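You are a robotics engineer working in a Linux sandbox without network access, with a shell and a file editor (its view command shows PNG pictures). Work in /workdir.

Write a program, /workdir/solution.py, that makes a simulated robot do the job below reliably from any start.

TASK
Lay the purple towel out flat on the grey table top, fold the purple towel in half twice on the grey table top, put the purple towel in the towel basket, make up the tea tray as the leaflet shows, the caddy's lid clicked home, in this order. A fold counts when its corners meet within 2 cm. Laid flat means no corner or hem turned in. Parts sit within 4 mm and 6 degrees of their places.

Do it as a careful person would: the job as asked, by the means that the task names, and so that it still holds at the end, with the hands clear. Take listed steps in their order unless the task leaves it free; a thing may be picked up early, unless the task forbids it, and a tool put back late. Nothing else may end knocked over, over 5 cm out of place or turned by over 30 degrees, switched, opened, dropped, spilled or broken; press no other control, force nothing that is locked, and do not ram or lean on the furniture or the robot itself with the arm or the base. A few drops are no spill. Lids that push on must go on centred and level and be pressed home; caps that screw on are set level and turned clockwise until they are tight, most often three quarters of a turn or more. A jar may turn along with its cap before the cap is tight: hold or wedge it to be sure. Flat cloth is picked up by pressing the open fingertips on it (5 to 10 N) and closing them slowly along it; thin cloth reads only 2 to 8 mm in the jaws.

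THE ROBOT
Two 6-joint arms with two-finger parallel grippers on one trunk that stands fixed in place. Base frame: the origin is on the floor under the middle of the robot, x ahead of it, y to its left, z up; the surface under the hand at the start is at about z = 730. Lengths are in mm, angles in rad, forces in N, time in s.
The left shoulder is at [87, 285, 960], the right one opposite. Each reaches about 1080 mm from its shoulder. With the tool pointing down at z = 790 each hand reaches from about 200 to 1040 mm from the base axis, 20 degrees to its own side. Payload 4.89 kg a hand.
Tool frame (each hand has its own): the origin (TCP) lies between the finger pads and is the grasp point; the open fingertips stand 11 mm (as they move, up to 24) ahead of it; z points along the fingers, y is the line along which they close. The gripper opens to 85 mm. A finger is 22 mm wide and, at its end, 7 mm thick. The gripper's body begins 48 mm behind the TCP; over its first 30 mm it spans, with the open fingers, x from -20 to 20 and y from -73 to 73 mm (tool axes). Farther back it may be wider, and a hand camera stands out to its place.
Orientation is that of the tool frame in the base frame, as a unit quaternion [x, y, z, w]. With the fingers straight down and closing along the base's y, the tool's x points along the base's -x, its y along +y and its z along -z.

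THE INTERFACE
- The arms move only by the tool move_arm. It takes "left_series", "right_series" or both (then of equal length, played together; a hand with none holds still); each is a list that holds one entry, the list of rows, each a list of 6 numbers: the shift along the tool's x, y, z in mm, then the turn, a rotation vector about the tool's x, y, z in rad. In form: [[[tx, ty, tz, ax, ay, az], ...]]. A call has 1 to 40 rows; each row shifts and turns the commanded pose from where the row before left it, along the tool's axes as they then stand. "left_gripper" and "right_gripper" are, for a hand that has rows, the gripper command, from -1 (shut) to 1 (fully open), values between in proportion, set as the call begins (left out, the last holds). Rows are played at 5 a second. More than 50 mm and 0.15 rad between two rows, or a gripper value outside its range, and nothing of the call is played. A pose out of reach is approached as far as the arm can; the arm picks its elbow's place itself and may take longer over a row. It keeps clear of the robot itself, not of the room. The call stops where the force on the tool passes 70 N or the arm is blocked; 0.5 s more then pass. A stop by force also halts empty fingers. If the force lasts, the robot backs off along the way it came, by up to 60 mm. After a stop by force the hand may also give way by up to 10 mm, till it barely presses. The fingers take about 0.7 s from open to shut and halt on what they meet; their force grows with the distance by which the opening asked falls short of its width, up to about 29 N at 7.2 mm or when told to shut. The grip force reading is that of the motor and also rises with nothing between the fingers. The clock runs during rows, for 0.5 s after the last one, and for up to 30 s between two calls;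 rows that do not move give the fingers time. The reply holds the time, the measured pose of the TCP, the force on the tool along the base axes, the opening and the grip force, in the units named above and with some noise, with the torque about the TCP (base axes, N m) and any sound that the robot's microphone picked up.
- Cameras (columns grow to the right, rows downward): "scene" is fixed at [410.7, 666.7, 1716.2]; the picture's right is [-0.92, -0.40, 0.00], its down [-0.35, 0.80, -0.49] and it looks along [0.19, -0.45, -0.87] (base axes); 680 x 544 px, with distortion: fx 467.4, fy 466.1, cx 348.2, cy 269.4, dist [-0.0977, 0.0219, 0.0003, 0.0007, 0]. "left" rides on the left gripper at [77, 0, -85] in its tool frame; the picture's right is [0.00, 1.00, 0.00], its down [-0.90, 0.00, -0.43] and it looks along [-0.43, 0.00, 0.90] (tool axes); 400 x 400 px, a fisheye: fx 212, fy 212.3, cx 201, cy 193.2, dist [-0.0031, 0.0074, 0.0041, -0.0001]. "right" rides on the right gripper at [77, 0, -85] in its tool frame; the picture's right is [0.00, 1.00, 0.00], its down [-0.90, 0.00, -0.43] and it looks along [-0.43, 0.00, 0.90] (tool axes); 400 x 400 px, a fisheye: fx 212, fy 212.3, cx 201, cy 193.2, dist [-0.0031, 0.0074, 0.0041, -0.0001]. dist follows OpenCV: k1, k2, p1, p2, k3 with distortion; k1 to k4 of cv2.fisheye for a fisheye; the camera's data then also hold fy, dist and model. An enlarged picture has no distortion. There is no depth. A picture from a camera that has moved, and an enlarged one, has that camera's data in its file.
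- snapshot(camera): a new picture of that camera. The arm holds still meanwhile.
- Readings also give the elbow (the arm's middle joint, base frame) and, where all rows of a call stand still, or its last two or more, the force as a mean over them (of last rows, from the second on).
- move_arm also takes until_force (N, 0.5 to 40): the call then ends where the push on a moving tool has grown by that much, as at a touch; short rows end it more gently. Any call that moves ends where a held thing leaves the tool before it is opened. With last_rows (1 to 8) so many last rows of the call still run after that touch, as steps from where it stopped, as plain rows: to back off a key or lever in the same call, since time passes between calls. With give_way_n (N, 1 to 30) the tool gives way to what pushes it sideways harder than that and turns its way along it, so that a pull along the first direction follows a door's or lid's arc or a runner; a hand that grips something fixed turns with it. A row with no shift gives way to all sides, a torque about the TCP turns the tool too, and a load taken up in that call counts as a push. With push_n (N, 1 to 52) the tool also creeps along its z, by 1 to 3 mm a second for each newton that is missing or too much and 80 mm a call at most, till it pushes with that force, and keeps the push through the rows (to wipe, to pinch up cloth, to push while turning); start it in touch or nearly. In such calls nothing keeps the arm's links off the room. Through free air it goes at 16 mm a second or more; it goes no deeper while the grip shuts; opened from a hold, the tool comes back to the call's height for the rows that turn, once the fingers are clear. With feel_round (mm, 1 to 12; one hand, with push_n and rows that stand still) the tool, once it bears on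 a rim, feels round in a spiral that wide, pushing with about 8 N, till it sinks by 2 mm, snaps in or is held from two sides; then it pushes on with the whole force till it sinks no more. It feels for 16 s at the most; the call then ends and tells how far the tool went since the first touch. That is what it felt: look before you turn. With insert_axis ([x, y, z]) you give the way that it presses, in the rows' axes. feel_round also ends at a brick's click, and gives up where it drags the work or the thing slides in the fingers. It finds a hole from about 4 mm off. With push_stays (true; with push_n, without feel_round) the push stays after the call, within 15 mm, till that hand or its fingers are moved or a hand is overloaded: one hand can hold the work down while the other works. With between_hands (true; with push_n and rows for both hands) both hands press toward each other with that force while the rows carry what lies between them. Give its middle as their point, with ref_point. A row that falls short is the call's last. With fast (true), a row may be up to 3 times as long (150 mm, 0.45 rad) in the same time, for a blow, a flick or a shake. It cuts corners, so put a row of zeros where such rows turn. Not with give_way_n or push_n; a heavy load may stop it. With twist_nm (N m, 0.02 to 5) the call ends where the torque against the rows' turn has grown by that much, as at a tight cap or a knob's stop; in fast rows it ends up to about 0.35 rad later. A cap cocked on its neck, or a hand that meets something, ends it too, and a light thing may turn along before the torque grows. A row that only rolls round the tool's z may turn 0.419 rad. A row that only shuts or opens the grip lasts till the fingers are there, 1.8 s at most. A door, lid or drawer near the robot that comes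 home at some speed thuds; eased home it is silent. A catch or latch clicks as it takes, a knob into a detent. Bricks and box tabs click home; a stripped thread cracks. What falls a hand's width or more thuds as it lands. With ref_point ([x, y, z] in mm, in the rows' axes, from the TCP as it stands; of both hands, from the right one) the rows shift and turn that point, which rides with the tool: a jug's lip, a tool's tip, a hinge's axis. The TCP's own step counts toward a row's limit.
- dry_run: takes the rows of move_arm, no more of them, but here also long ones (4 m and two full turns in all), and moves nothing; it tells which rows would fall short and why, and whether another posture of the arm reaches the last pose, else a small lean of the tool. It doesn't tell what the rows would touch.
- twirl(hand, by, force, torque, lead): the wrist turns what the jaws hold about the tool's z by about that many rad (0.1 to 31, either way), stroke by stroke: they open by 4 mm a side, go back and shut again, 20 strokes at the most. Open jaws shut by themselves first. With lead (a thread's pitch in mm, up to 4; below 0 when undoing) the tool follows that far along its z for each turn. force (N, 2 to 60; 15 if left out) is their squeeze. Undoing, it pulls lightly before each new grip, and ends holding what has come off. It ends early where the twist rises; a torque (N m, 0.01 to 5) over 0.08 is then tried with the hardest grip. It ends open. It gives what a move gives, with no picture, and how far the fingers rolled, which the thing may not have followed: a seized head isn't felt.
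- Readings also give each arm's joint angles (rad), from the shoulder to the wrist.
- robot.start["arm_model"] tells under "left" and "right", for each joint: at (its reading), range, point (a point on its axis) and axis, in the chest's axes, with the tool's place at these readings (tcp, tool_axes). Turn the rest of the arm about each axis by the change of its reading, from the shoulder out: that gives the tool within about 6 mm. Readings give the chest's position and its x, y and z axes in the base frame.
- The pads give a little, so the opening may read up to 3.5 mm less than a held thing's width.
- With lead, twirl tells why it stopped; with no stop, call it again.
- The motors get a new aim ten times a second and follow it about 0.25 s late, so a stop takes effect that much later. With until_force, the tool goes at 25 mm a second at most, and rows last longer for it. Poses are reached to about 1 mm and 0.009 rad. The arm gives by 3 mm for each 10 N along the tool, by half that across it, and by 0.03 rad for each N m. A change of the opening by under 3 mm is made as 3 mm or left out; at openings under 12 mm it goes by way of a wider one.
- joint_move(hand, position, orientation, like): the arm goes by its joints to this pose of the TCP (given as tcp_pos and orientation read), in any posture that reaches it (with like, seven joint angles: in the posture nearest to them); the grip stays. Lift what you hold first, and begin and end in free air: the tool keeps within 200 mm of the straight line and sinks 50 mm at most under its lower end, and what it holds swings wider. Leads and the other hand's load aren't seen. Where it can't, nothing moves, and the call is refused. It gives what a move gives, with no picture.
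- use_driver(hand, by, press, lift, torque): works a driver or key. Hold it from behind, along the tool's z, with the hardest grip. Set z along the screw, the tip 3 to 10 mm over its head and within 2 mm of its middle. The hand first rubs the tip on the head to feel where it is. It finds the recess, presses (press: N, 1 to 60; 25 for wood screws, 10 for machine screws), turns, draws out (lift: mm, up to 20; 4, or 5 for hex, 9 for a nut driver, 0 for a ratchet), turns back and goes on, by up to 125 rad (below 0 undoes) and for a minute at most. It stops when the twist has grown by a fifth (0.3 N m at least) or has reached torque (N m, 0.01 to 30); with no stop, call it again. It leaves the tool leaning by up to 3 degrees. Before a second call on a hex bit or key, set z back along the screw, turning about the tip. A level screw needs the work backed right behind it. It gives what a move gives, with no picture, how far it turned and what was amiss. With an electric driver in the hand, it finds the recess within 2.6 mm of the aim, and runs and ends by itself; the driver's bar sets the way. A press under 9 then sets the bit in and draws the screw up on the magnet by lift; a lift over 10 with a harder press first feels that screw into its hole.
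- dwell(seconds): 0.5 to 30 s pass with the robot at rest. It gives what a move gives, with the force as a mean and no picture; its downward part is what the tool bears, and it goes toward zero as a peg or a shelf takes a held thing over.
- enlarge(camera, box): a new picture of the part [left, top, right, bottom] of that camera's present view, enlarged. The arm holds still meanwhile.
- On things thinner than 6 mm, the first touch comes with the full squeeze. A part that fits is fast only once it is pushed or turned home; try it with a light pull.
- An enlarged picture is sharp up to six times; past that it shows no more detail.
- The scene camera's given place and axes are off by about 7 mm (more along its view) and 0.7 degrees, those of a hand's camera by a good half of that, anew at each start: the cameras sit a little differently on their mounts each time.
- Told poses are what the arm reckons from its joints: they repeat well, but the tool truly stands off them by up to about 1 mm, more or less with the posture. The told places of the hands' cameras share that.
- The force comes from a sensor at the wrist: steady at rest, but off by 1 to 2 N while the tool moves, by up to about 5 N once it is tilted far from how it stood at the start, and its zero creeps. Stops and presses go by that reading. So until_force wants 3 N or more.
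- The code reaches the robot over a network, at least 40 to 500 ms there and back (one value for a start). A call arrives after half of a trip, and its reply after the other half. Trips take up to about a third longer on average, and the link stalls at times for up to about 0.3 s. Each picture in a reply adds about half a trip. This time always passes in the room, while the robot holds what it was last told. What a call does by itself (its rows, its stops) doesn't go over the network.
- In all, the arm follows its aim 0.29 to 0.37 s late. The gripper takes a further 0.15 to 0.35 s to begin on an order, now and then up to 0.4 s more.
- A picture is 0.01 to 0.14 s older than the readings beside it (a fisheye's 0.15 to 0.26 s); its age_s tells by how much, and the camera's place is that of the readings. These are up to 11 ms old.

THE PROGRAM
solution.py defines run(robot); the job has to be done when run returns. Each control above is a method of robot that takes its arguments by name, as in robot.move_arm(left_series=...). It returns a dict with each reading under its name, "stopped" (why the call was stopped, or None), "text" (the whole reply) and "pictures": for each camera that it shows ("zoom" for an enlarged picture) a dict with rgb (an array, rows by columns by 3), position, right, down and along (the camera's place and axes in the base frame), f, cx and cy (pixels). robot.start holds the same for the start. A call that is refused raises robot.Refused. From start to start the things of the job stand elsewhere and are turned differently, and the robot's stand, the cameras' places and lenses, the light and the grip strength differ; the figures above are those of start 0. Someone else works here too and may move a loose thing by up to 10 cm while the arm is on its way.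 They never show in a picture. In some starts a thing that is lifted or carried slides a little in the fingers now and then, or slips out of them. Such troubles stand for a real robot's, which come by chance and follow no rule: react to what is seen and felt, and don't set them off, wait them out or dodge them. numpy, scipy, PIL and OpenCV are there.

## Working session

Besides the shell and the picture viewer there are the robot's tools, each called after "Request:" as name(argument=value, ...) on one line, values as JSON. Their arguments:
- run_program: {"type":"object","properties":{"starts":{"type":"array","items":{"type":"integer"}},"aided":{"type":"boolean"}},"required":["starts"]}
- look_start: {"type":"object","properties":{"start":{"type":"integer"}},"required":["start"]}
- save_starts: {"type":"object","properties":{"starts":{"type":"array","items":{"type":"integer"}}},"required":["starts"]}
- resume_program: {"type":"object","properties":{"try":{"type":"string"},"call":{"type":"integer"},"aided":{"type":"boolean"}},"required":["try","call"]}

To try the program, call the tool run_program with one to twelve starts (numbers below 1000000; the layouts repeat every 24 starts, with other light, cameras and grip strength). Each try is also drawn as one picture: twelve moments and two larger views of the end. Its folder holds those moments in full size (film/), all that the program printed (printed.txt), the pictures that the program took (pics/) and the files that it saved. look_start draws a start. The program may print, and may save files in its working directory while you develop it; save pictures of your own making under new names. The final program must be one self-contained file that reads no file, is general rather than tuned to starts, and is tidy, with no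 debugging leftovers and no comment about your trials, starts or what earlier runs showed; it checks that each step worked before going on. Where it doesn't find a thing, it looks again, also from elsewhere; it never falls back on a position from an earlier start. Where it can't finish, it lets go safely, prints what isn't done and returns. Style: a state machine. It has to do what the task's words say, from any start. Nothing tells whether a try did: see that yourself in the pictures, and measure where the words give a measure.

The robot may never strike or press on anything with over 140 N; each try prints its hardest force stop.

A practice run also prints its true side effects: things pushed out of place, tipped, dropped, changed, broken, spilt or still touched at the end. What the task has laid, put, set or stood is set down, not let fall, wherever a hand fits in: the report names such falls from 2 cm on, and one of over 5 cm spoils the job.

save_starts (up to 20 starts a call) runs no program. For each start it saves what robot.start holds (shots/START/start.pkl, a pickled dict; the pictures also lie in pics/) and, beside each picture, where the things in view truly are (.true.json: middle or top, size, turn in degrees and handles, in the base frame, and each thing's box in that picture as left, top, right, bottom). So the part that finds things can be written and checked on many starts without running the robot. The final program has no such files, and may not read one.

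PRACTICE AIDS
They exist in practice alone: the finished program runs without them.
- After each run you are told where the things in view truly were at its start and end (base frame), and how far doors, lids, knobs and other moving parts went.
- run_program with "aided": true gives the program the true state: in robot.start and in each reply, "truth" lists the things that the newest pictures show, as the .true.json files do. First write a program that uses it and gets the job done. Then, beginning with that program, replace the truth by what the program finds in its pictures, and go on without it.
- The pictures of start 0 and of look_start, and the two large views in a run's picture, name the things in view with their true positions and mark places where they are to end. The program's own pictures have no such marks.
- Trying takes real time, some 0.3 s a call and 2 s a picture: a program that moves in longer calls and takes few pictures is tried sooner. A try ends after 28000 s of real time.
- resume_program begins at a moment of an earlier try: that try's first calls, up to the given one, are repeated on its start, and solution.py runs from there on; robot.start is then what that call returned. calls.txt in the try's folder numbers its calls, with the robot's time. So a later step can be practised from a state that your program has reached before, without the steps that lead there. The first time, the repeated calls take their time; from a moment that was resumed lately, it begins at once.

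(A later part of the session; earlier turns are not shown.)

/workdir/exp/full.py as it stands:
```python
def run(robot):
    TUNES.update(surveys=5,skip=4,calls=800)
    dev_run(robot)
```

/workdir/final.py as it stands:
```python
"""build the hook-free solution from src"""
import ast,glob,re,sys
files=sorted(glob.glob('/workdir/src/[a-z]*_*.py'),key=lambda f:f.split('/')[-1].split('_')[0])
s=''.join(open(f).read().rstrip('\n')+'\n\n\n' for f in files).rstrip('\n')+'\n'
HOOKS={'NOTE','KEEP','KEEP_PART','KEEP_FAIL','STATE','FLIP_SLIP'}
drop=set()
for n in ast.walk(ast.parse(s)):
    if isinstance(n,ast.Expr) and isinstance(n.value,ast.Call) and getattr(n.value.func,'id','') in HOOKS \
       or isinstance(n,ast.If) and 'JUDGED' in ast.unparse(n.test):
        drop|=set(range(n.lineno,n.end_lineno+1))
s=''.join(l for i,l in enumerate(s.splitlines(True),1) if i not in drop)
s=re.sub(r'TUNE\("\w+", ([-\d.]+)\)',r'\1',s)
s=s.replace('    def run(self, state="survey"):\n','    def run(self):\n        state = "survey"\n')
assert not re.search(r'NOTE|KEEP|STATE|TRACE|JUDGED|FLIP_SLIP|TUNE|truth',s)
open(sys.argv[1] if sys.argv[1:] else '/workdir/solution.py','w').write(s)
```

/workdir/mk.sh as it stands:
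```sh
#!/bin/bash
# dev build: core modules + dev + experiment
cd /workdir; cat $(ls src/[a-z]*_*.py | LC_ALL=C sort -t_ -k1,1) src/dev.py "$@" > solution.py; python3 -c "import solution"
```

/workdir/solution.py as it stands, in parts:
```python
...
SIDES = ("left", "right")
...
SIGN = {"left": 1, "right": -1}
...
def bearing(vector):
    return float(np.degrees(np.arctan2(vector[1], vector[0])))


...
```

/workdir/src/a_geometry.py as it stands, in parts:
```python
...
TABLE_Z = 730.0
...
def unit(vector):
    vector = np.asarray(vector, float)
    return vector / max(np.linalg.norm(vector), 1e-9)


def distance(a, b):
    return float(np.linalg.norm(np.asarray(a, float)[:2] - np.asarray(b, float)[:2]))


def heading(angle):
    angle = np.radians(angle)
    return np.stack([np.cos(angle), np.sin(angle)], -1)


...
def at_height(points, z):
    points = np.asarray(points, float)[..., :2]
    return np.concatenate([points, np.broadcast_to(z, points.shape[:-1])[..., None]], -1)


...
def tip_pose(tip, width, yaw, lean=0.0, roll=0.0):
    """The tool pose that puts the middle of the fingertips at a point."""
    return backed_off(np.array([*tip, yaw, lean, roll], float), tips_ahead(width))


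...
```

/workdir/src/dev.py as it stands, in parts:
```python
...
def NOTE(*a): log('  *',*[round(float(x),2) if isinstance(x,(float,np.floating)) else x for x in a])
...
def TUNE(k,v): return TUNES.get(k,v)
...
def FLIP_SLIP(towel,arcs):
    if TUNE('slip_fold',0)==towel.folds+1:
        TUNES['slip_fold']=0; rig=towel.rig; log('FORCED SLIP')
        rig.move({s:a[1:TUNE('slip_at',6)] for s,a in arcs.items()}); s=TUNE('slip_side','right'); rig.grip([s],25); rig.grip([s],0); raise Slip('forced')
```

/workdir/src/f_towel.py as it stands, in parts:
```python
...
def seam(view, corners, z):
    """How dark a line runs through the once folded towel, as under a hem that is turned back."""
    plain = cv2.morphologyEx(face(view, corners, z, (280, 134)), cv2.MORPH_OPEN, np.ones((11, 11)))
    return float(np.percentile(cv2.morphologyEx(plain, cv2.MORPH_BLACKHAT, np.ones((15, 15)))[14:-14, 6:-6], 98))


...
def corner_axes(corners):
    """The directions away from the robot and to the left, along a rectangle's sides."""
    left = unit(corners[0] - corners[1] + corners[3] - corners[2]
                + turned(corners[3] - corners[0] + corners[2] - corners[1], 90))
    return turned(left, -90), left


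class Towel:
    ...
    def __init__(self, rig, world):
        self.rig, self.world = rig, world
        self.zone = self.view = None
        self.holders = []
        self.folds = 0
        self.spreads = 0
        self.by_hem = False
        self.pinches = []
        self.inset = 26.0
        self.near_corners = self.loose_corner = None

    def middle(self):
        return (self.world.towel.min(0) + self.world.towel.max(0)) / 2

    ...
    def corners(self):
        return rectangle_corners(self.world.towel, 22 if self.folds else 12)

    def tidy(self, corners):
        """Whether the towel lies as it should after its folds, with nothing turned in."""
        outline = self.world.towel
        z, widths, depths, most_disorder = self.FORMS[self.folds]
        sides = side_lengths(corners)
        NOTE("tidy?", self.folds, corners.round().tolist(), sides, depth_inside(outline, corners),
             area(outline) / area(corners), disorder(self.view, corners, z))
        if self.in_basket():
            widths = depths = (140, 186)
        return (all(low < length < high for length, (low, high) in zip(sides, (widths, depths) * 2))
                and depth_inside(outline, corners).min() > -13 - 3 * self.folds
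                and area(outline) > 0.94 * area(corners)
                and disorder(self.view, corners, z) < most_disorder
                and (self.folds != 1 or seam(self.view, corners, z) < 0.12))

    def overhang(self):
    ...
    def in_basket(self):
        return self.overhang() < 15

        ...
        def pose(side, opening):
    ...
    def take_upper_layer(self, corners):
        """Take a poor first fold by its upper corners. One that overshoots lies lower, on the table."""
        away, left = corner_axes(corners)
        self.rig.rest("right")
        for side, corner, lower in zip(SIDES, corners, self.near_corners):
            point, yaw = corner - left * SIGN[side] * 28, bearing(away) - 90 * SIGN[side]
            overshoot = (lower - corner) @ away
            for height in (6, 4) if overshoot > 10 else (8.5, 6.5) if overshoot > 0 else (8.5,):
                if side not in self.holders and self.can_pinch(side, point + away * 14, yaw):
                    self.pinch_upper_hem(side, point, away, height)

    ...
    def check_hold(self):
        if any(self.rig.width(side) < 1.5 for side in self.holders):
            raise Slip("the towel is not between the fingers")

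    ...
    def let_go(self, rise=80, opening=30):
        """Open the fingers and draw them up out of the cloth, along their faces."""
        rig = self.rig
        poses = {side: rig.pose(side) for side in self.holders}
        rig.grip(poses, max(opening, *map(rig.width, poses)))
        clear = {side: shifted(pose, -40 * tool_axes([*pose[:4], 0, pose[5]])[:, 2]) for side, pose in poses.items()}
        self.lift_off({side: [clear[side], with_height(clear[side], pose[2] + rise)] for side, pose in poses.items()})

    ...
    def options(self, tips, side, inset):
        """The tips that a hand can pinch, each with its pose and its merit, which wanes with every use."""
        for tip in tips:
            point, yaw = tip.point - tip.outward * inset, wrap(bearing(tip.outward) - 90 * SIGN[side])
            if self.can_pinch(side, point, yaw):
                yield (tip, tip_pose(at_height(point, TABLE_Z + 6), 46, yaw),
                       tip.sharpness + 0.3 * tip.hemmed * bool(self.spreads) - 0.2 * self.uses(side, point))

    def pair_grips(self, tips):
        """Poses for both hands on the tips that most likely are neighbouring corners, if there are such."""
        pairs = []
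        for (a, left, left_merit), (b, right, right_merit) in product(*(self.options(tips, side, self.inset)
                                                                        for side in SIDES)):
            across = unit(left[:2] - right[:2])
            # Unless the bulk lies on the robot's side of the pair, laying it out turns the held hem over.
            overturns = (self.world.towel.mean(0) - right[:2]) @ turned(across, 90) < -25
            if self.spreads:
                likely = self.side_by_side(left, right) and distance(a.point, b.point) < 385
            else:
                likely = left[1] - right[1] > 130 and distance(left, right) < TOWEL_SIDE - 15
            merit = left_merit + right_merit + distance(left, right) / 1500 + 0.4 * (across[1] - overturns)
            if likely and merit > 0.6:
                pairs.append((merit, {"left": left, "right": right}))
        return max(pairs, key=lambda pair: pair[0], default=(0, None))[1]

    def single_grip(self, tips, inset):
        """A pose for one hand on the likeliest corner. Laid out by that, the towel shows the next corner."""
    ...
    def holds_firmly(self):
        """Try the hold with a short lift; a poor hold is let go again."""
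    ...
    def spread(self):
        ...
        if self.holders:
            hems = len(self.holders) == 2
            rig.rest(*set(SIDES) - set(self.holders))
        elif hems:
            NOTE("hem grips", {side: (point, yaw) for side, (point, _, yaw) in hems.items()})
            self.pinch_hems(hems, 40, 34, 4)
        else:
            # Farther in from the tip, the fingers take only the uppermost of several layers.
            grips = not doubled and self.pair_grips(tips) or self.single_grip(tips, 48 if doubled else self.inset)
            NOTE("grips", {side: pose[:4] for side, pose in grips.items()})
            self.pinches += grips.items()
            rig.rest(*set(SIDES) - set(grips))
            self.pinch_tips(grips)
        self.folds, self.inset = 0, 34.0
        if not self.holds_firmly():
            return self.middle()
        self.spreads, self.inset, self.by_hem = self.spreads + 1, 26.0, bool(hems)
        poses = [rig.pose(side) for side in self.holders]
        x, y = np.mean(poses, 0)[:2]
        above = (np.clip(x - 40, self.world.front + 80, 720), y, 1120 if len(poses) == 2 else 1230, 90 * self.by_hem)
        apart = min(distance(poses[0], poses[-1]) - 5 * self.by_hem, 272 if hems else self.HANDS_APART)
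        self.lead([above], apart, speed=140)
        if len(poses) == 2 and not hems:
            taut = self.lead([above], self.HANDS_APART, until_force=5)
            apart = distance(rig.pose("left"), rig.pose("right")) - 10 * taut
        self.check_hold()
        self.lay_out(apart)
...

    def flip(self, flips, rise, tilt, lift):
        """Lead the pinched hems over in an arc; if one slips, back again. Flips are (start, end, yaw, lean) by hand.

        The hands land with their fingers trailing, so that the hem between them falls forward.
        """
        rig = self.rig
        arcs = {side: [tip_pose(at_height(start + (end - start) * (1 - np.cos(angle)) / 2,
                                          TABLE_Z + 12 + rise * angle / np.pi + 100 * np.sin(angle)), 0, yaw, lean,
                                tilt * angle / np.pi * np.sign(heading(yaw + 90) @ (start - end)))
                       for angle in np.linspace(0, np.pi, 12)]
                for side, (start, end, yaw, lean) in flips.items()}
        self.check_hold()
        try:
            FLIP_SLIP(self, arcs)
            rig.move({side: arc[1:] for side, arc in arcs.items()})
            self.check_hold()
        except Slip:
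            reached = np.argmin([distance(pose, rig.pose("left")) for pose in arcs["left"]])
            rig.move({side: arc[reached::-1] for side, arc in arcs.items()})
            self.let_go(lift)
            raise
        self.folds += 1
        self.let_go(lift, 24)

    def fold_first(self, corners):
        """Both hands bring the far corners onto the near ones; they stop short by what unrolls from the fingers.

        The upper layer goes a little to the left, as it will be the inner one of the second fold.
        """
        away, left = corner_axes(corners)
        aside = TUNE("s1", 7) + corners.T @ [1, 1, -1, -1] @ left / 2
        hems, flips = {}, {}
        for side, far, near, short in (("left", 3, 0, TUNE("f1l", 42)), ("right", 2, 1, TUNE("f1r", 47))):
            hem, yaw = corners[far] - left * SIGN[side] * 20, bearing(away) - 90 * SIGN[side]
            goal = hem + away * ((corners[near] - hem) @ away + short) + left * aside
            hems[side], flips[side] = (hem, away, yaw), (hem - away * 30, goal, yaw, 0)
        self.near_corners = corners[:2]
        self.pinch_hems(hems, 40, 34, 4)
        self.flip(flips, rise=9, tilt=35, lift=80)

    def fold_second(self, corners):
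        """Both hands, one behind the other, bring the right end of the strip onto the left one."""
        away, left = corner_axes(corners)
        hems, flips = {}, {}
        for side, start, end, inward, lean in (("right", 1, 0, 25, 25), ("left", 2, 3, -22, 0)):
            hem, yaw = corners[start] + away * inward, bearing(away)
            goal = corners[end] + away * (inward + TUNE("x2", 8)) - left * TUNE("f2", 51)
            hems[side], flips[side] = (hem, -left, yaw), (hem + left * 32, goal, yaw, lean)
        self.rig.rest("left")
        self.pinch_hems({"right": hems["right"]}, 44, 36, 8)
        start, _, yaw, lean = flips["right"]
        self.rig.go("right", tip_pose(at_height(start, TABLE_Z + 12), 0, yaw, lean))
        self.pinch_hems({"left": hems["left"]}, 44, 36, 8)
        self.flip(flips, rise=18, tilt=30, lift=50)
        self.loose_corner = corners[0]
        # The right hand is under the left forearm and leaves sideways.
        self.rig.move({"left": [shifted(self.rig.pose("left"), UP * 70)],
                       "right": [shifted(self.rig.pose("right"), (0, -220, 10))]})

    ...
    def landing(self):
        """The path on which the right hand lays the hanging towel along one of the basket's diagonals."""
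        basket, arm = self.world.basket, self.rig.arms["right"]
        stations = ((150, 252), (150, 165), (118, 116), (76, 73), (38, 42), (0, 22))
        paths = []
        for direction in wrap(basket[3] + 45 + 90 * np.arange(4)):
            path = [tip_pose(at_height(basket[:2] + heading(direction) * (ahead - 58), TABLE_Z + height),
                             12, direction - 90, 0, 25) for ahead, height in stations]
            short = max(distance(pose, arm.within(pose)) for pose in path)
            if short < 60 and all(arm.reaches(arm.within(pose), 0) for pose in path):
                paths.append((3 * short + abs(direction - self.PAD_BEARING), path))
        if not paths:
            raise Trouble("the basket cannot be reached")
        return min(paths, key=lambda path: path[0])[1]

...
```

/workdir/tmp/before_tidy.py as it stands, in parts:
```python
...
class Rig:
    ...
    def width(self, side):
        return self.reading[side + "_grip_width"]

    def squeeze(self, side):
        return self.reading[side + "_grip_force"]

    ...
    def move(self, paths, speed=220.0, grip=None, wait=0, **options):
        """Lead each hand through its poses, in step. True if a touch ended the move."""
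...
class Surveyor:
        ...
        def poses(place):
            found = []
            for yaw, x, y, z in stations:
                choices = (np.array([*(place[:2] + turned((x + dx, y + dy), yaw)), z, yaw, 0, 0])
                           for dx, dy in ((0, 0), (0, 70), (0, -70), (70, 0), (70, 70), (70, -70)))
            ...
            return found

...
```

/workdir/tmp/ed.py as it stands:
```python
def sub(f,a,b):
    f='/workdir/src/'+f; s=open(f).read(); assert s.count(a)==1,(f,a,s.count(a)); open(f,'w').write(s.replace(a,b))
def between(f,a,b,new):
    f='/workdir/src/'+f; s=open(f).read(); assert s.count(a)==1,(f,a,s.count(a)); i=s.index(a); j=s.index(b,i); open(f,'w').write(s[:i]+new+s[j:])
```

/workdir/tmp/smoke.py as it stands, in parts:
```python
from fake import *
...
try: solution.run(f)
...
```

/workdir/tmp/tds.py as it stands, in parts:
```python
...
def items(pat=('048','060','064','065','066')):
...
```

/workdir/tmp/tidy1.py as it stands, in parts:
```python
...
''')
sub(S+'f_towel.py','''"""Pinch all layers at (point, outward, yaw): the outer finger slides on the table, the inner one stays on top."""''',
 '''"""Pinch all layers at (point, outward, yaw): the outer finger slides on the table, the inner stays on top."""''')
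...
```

```bash
cd /workdir; for r in 086 087 088 089 090; do echo == $r; grep -E "before|end " runs/${r}_start2413/printed.txt; done
cd tmp; python3 - <<'E'
from ed import *
f='f_towel.py'
sub(f,'''        """The path on which the right hand lays the hanging towel along one of the basket's diagonals."""
        basket, arm = self.world.basket, self.rig.arms["right"]
        stations = ((150, 252), (150, 165), (118, 116), (76, 73), (38, 42), (0, 22))
''','''        """The path on which the right hand lays the hanging towel along one of the basket's diagonals.

        The fingers come upright on the way down, so that the layers do not shear, and trail again to leave.
        """
        basket, arm = self.world.basket, self.rig.arms["right"]
        stations = ((150, 252, 25), (150, 165, 25), (118, 116, 15), (76, 73, 5), (38, 42, -6), (0, 22, -6), (0, 22, 25))
''')
sub(f,'''12, direction - 90, 0, 25) for ahead, height in stations]''','''12, direction - 90, 0, roll) for ahead, height, roll in stations]''')
between(f,'    def flip(self','    def fold_first','''    def unrolling(self, side):
        """How much more of a hem than usual will unroll from a hand, going by the thickness that it holds."""
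        thickness = self.rig.width(side) - 1.5 * (self.rig.squeeze(side) < 12)
        return np.clip(5.5 * (thickness - 3), -4, 12)

    def flip(self, flips, rise, tilt, lift):
        """Lead the pinched hems over in an arc; if one slips, back again. Flips are (start, end, yaw, lean) by hand.

        The hands land with their fingers trailing, so that the hem between them falls forward.
        """
        rig = self.rig

        def arc(start, end, yaw, lean, short=0.0):
            end = end + unit(start - end) * short
            return [tip_pose(at_height(start + (end - start) * (1 - np.cos(angle)) / 2,
                                       TABLE_Z + 12 + rise * angle / np.pi + 100 * np.sin(angle)), 0, yaw, lean,
                             tilt * angle / np.pi * np.sign(heading(yaw + 90) @ (start - end)))
                    for angle in np.linspace(0, np.pi, 12)]

        arcs, done = {side: arc(*flip) for side, flip in flips.items()}, 1
        self.check_hold()
        try:
            FLIP_SLIP(self, arcs)
            if not self.folds:
                # The fingers settle on a single layer only once it hangs from them.
                done = 5
                rig.move({side: poses[1:done] for side, poses in arcs.items()})
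                self.check_hold()
                arcs = {side: arc(*flip, self.unrolling(side)) for side, flip in flips.items()}
                NOTE("unrolling", [(rig.width(side), rig.squeeze(side), self.unrolling(side)) for side in arcs])
            rig.move({side: poses[done:] for side, poses in arcs.items()})
            self.check_hold()
        except Slip:
            reached = np.argmin([distance(pose, rig.pose("left")) for pose in arcs["left"]])
            rig.move({side: poses[reached::-1] for side, poses in arcs.items()})
            self.let_go(lift)
            raise
        self.folds += 1
        self.let_go(lift, 24)

''')
sub(f,'TUNE("s1", 7)','TUNE("s1", 6)')
sub(f,'TUNE("f1l", 42)','TUNE("f1l", 44)')
sub(f,'TUNE("f2", 51)','TUNE("f2", 51.5)')
sub(f,'''        self.folds, self.inset = 0, 34.0
        if not self.holds_firmly():
            return self.middle()
        self.spreads, self.inset, self.by_hem = self.spreads + 1, 26.0, bool(hems)
''','''        if not self.holds_firmly():
            self.inset = 34.0
            return self.middle()
        self.folds, self.spreads, self.inset, self.by_hem = 0, self.spreads + 1, 26.0, bool(hems)
''')
E
cat fake.py | head -60; grep -n "def unit" -A4 ../src/a_geometry.py
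```

```text
== 086
before    spread 19.1 c3-tip [-208, 306, -202] z3 733 c0..2-c3 [[-12, -9, 0], [-12, -7, 11], [7, -8, 28]] w 84.8 mid [665.0, -4.0, 742.0] 4s
end       spread 15.6 c3-tip [-6, 4, -127] z3 737 c0..2-c3 [[-15, -4, 0], [-15, 2, 9], [-6, -2, 25]] w 30.0 mid [764.0, -283.0, 746.0] 138s
== 087
end       spread 34.0 c3-tip [-38, -8, -125] z3 737 c0..2-c3 [[-3, 1, 7], [14, 15, 15], [28, 13, 25]] w 30.5 mid [748.0, -285.0, 746.0] 109s
== 088
end       spread 16.6 c3-tip [-5, 7, -126] z3 737 c0..2-c3 [[-15, -4, 0], [-16, -3, 10], [-6, -4, 25]] w 30.5 mid [761.0, -275.0, 747.0] 107s
== 089
end       spread 14.3 c3-tip [-10, 4, -128] z3 737 c0..2-c3 [[-14, -3, 0], [-14, 2, 11], [-3, 0, 26]] w 30.5 mid [759.0, -276.0, 746.0] 120s
== 090
end       spread 15.8 c3-tip [-13, 4, -128] z3 737 c0..2-c3 [[-15, -3, 0], [-12, 3, 13], [0, 2, 27]] w 30.5 mid [756.0, -279.0, 746.0] 126s
from ds import *
from solution import *
import solution, time
class Fake:
    Refused=RuntimeError
    def __init__(s,n=4,verbose=True):
        s.start=pickle.load(open(f'/workdir/shots/{n}/start.pkl','rb')); s.r={k:v for k,v in s.start.items() if k!='pictures'}; s.r['text']=''; s.r['stopped']=None; s.verbose=verbose; s.w=5
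    def move_arm(s,**k):
        for h in SIDES:
            if h+'_series' in k:
                p=np.array(s.r[h+'_tcp_pos'],float); R=Rotation.from_quat(s.r[h+'_orientation'])
                for row in k[h+'_series'][0]:
                    assert np.linalg.norm(row[:3])<=50 and np.linalg.norm(row[3:])<=0.15,row
                    p=p+R.apply(row[:3]); R=R*Rotation.from_rotvec(row[3:])
                s.r[h+'_tcp_pos']=p; s.r[h+'_orientation']=R.as_quat()
                if h+'_gripper' in k: s.r[h+'_grip_width']=max(s.w,(k[h+'_gripper']+1)*42.5)
                if s.verbose: print('  ',h[0],pose_from(p,R.as_matrix()),len(k[h+'_series'][0]),round(s.r[h+'_grip_width']),{a:b for a,b in k.items() if not a.endswith(('series','gripper'))})
        return dict(s.r)
def mk(run,call,n=4,verbose=True):
    f=Fake(n,verbose); job=Job(f); load_state(job,pickle.load(open(f'/workdir/runs/{run}/state{call}.pkl','rb'))); return f,job
if __name__=='__main__':
    for V in (dict(splay=45),dict(hem=True,splay=45,press=0)):
        solution.TUNES.clear(); solution.TUNES.update(V)
        f,job=mk('040_start64',151,16); print('spread',V); job.towel.spread()
    f,job=mk('040_start64',179,16); print('fold2'); job.towel.fold_second(job.corners)
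    f,job=mk('040_start64',199,16); T=job.towel; T.last_held=[job.corners[0]]; print('turn'); g=T.turn_pad(job.corners)
    k=g+turned(job.corners-job.corners.mean(0),55); print('stow'); T.stow(k)
42:def unit(vector):
43-    vector = np.asarray(vector, float)
44-    return vector / max(np.linalg.norm(vector), 1e-9)
45-
46-
```

```bash
cd /workdir/tmp; python3 - <<'E'
from ed import *
f='f_towel.py'
sub(f,'''        if not self.holds_firmly():
            self.inset = 34.0
            return self.middle()
        self.folds, self.spreads, self.inset, self.by_hem = 0, self.spreads + 1, 26.0, bool(hems)
''','''        if not self.holds_firmly():
            # After two poor holds, what is left of the folds counts as a heap.
            self.folds, self.missed = 0 if self.missed else self.folds, True
            return self.middle()
        self.folds, self.spreads, self.missed, self.by_hem = 0, self.spreads + 1, False, bool(hems)
''')
sub(f,'''        self.inset = 26.0
''','''        self.missed = False
''')
sub(f,'''    def pair_grips(self, tips):''','''    def pair_grips(self, tips, inset):''')
sub(f,'''product(*(self.options(tips, side, self.inset)
                                                                        for side in SIDES)):''','''product(*(self.options(tips, side, inset)
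                                                                        for side in SIDES)):''')
sub(f,'''            grips = not doubled and self.pair_grips(tips) or self.single_grip(tips, 48 if doubled else self.inset)
''','''            inset = 48 if doubled else 34 if self.missed else 26
            grips = not doubled and self.pair_grips(tips, inset) or self.single_grip(tips, inset)
''')
sub(f,'''        if self.in_basket():
            widths = depths = (140, 186)
''','''        if self.folds and self.missed:
            return False
        if self.in_basket():
            widths = depths = (140, 186)
''')
sub(f,'''                and (self.folds != 1 or seam(self.view, corners, z) < 0.12))
''','''                and (self.folds != 1 or seam(self.view, corners, z) < 0.12 and self.overshoots(corners).max() < 12))

    def overshoots(self, corners):
        """How far the upper corners of the first fold lie past where the lower ones were."""
        return (self.near_corners - corners[:2]) @ corner_axes(corners)[0]
''')
sub(f,'''        for side, corner, lower in zip(SIDES, corners, self.near_corners):
            point, yaw = corner - left * SIGN[side] * 28, bearing(away) - 90 * SIGN[side]
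            overshoot = (lower - corner) @ away
''','''        for side, corner, overshoot in zip(SIDES, corners, self.overshoots(corners)):
            point, yaw = corner - left * SIGN[side] * 28, bearing(away) - 90 * SIGN[side]
''')
E
cd ..; grep -n "inset\b" src/*.py | grep -n "self.inset"; grep -n "near_corners" src/*.py
./mk.sh exp/full.py; cd tmp; sed -i "s/job.towel.fold_second(job.corners)/job.towel.folds=1; job.towel.fold_second(job.corners)/" smoke.py; timeout 200 python3 smoke.py 2>&1 | tail -30; cd ..; python3 final.py; awk 'length>120' solution.py; python3 -c "import solution"; python3 -m pyflakes solution.py 2>&1 | head; diff bak/solution_085.py solution.py
```

```text
src/f_towel.py:115:        self.near_corners = self.loose_corner = None
src/f_towel.py:158:        return (self.near_corners - corners[:2]) @ corner_axes(corners)[0]
src/f_towel.py:481:        self.near_corners = corners[:2]
[732.  28.]
  * tightened [(5, 0.1), (5, 0.0)]
  * tightened [(5, 0.1), (5, 0.0)]
  * unrolling [(5, 0.1, np.float64(2.75)), (5, 0.0, np.float64(2.75))]
  * tightened [(5, 0.0)]
  * tightened [(5, 0.0)]
  * tightened [(5, 0.1)]
  * tightened [(5, 0.1)]
  * tightened [(5, 0.0)]
  * tightened [(5, 0.0)]
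ok
  * hem grips {'left': (array([562. ,  90.5]), -90.81457704975972), 'right': (array([ 559., -187.]), 89.18542295024028)}
  * pinched [(5, 25), (5, 25)]
[736. -37.]
  * grips {'left': array([773.9, 220. , 756.5, -62.6]), 'right': array([775.7, -58.6, 756.5,  28.3])}
  * pinched [(5, 25), (5, 25)]
[674.  79.]
  * grips {'left': array([788.1, 191.8, 756.5, -23. ]), 'right': array([697. ,  -8.3, 756.5, -25.6])}
  * pinched [(5, 25), (5, 25)]
[732.  28.]
  * tightened [(5, 0.1), (5, 0.0)]
  * tightened [(5, 0.1), (5, 0.0)]
  * unrolling [(5, 0.1, np.float64(2.75)), (5, 0.0, np.float64(2.75))]
  * tightened [(5, 0.0)]
  * tightened [(5, 0.0)]
  * tightened [(5, 0.1)]
  * tightened [(5, 0.1)]
  * tightened [(5, 0.0)]
  * tightened [(5, 0.0)]
ok
python3.13: No module named pyflakes
1701c1701
<         self.inset = 26.0
---
>         self.missed = False
1729a1730,1731
>         if self.folds and self.missed:
>             return False
1736c1738,1742
<                 and (self.folds != 1 or seam(self.view, corners, z) < 0.12))
---
>                 and (self.folds != 1 or seam(self.view, corners, z) < 0.12 and self.overshoots(corners).max() < 12))
> 
>     def overshoots(self, corners):
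>         """How far the upper corners of the first fold lie past where the lower ones were."""
>         return (self.near_corners - corners[:2]) @ corner_axes(corners)[0]
1796c1802
<         for side, corner, lower in zip(SIDES, corners, self.near_corners):
---
>         for side, corner, overshoot in zip(SIDES, corners, self.overshoots(corners)):
1798d1803
<             overshoot = (lower - corner) @ away
1885c1890
<     def pair_grips(self, tips):
---
>     def pair_grips(self, tips, inset):
1888c1893
<         for (a, left, left_merit), (b, right, right_merit) in product(*(self.options(tips, side, self.inset)
---
>         for (a, left, left_merit), (b, right, right_merit) in product(*(self.options(tips, side, inset)
1954c1959,1960
<             grips = not doubled and self.pair_grips(tips) or self.single_grip(tips, 48 if doubled else self.inset)
---
>             inset = 48 if doubled else 34 if self.missed else 26
>             grips = not doubled and self.pair_grips(tips, inset) or self.single_grip(tips, inset)
1958d1963
<         self.folds, self.inset = 0, 34.0
1959a1965,1966
>             # After two poor holds, what is left of the folds counts as a heap.
>             self.folds, self.missed = 0 if self.missed else self.folds, True
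1961c1968
<         self.spreads, self.inset, self.by_hem = self.spreads + 1, 26.0, bool(hems)
---
>         self.folds, self.spreads, self.missed, self.by_hem = 0, self.spreads + 1, False, bool(hems)
2000a2008,2012
>     def unrolling(self, side):
>         """How much more of a hem than usual will unroll from a hand, going by the thickness that it holds."""
>         thickness = self.rig.width(side) - 1.5 * (self.rig.squeeze(side) < 12)
>         return np.clip(5.5 * (thickness - 3), -4, 12)
> 
2007,2011c2019,2027
<         arcs = {side: [tip_pose(at_height(start + (end - start) * (1 - np.cos(angle)) / 2,
<                                           TABLE_Z + 12 + rise * angle / np.pi + 100 * np.sin(angle)), 0, yaw, lean,
<                                 tilt * angle / np.pi * np.sign(heading(yaw + 90) @ (start - end)))
<                        for angle in np.linspace(0, np.pi, 12)]
<                 for side, (start, end, yaw, lean) in flips.items()}
---
> 
>         def arc(start, end, yaw, lean, short=0.0):
>             end = end + unit(start - end) * short
>             return [tip_pose(at_height(start + (end - start) * (1 - np.cos(angle)) / 2,
>                                        TABLE_Z + 12 + rise * angle / np.pi + 100 * np.sin(angle)), 0, yaw, lean,
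>                              tilt * angle / np.pi * np.sign(heading(yaw + 90) @ (start - end)))
>                     for angle in np.linspace(0, np.pi, 12)]
> 
>         arcs, done = {side: arc(*flip) for side, flip in flips.items()}, 1
2014c2030,2036
<             rig.move({side: arc[1:] for side, arc in arcs.items()})
---
>             if not self.folds:
>                 # The fingers settle on a single layer only once it hangs from them.
>                 done = 5
>                 rig.move({side: poses[1:done] for side, poses in arcs.items()})
>                 self.check_hold()
>                 arcs = {side: arc(*flip, self.unrolling(side)) for side, flip in flips.items()}
>             rig.move({side: poses[done:] for side, poses in arcs.items()})
2018c2040
<             rig.move({side: arc[reached::-1] for side, arc in arcs.items()})
---
>             rig.move({side: poses[reached::-1] for side, poses in arcs.items()})
2030c2052
<         aside = 7 + corners.T @ [1, 1, -1, -1] @ left / 2
---
>         aside = 6 + corners.T @ [1, 1, -1, -1] @ left / 2
2032c2054
<         for side, far, near, short in (("left", 3, 0, 42), ("right", 2, 1, 47)):
---
>         for side, far, near, short in (("left", 3, 0, 44), ("right", 2, 1, 47)):
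2046c2068
<             goal = corners[end] + away * (inward + 8) - left * 51
---
>             goal = corners[end] + away * (inward + 8) - left * 51.5
2085c2107,2110
<         """The path on which the right hand lays the hanging towel along one of the basket's diagonals."""
---
>         """The path on which the right hand lays the hanging towel along one of the basket's diagonals.
> 
>         The fingers come upright on the way down, so that the layers do not shear, and trail again to leave.
>         """
2087c2112
<         stations = ((150, 252), (150, 165), (118, 116), (76, 73), (38, 42), (0, 22))
---
>         stations = ((150, 252, 25), (150, 165, 25), (118, 116, 15), (76, 73, 5), (38, 42, -6), (0, 22, -6), (0, 22, 25))
2091c2116
<                              12, direction - 90, 0, 25) for ahead, height in stations]
---
>                              12, direction - 90, 0, roll) for ahead, height, roll in stations]
```

```bash
cd /workdir; cp solution.py bak/solution_091.py; cp -r src bak/src_091; grep -c "DEV ONLY" solution.py
```

```text
0
```

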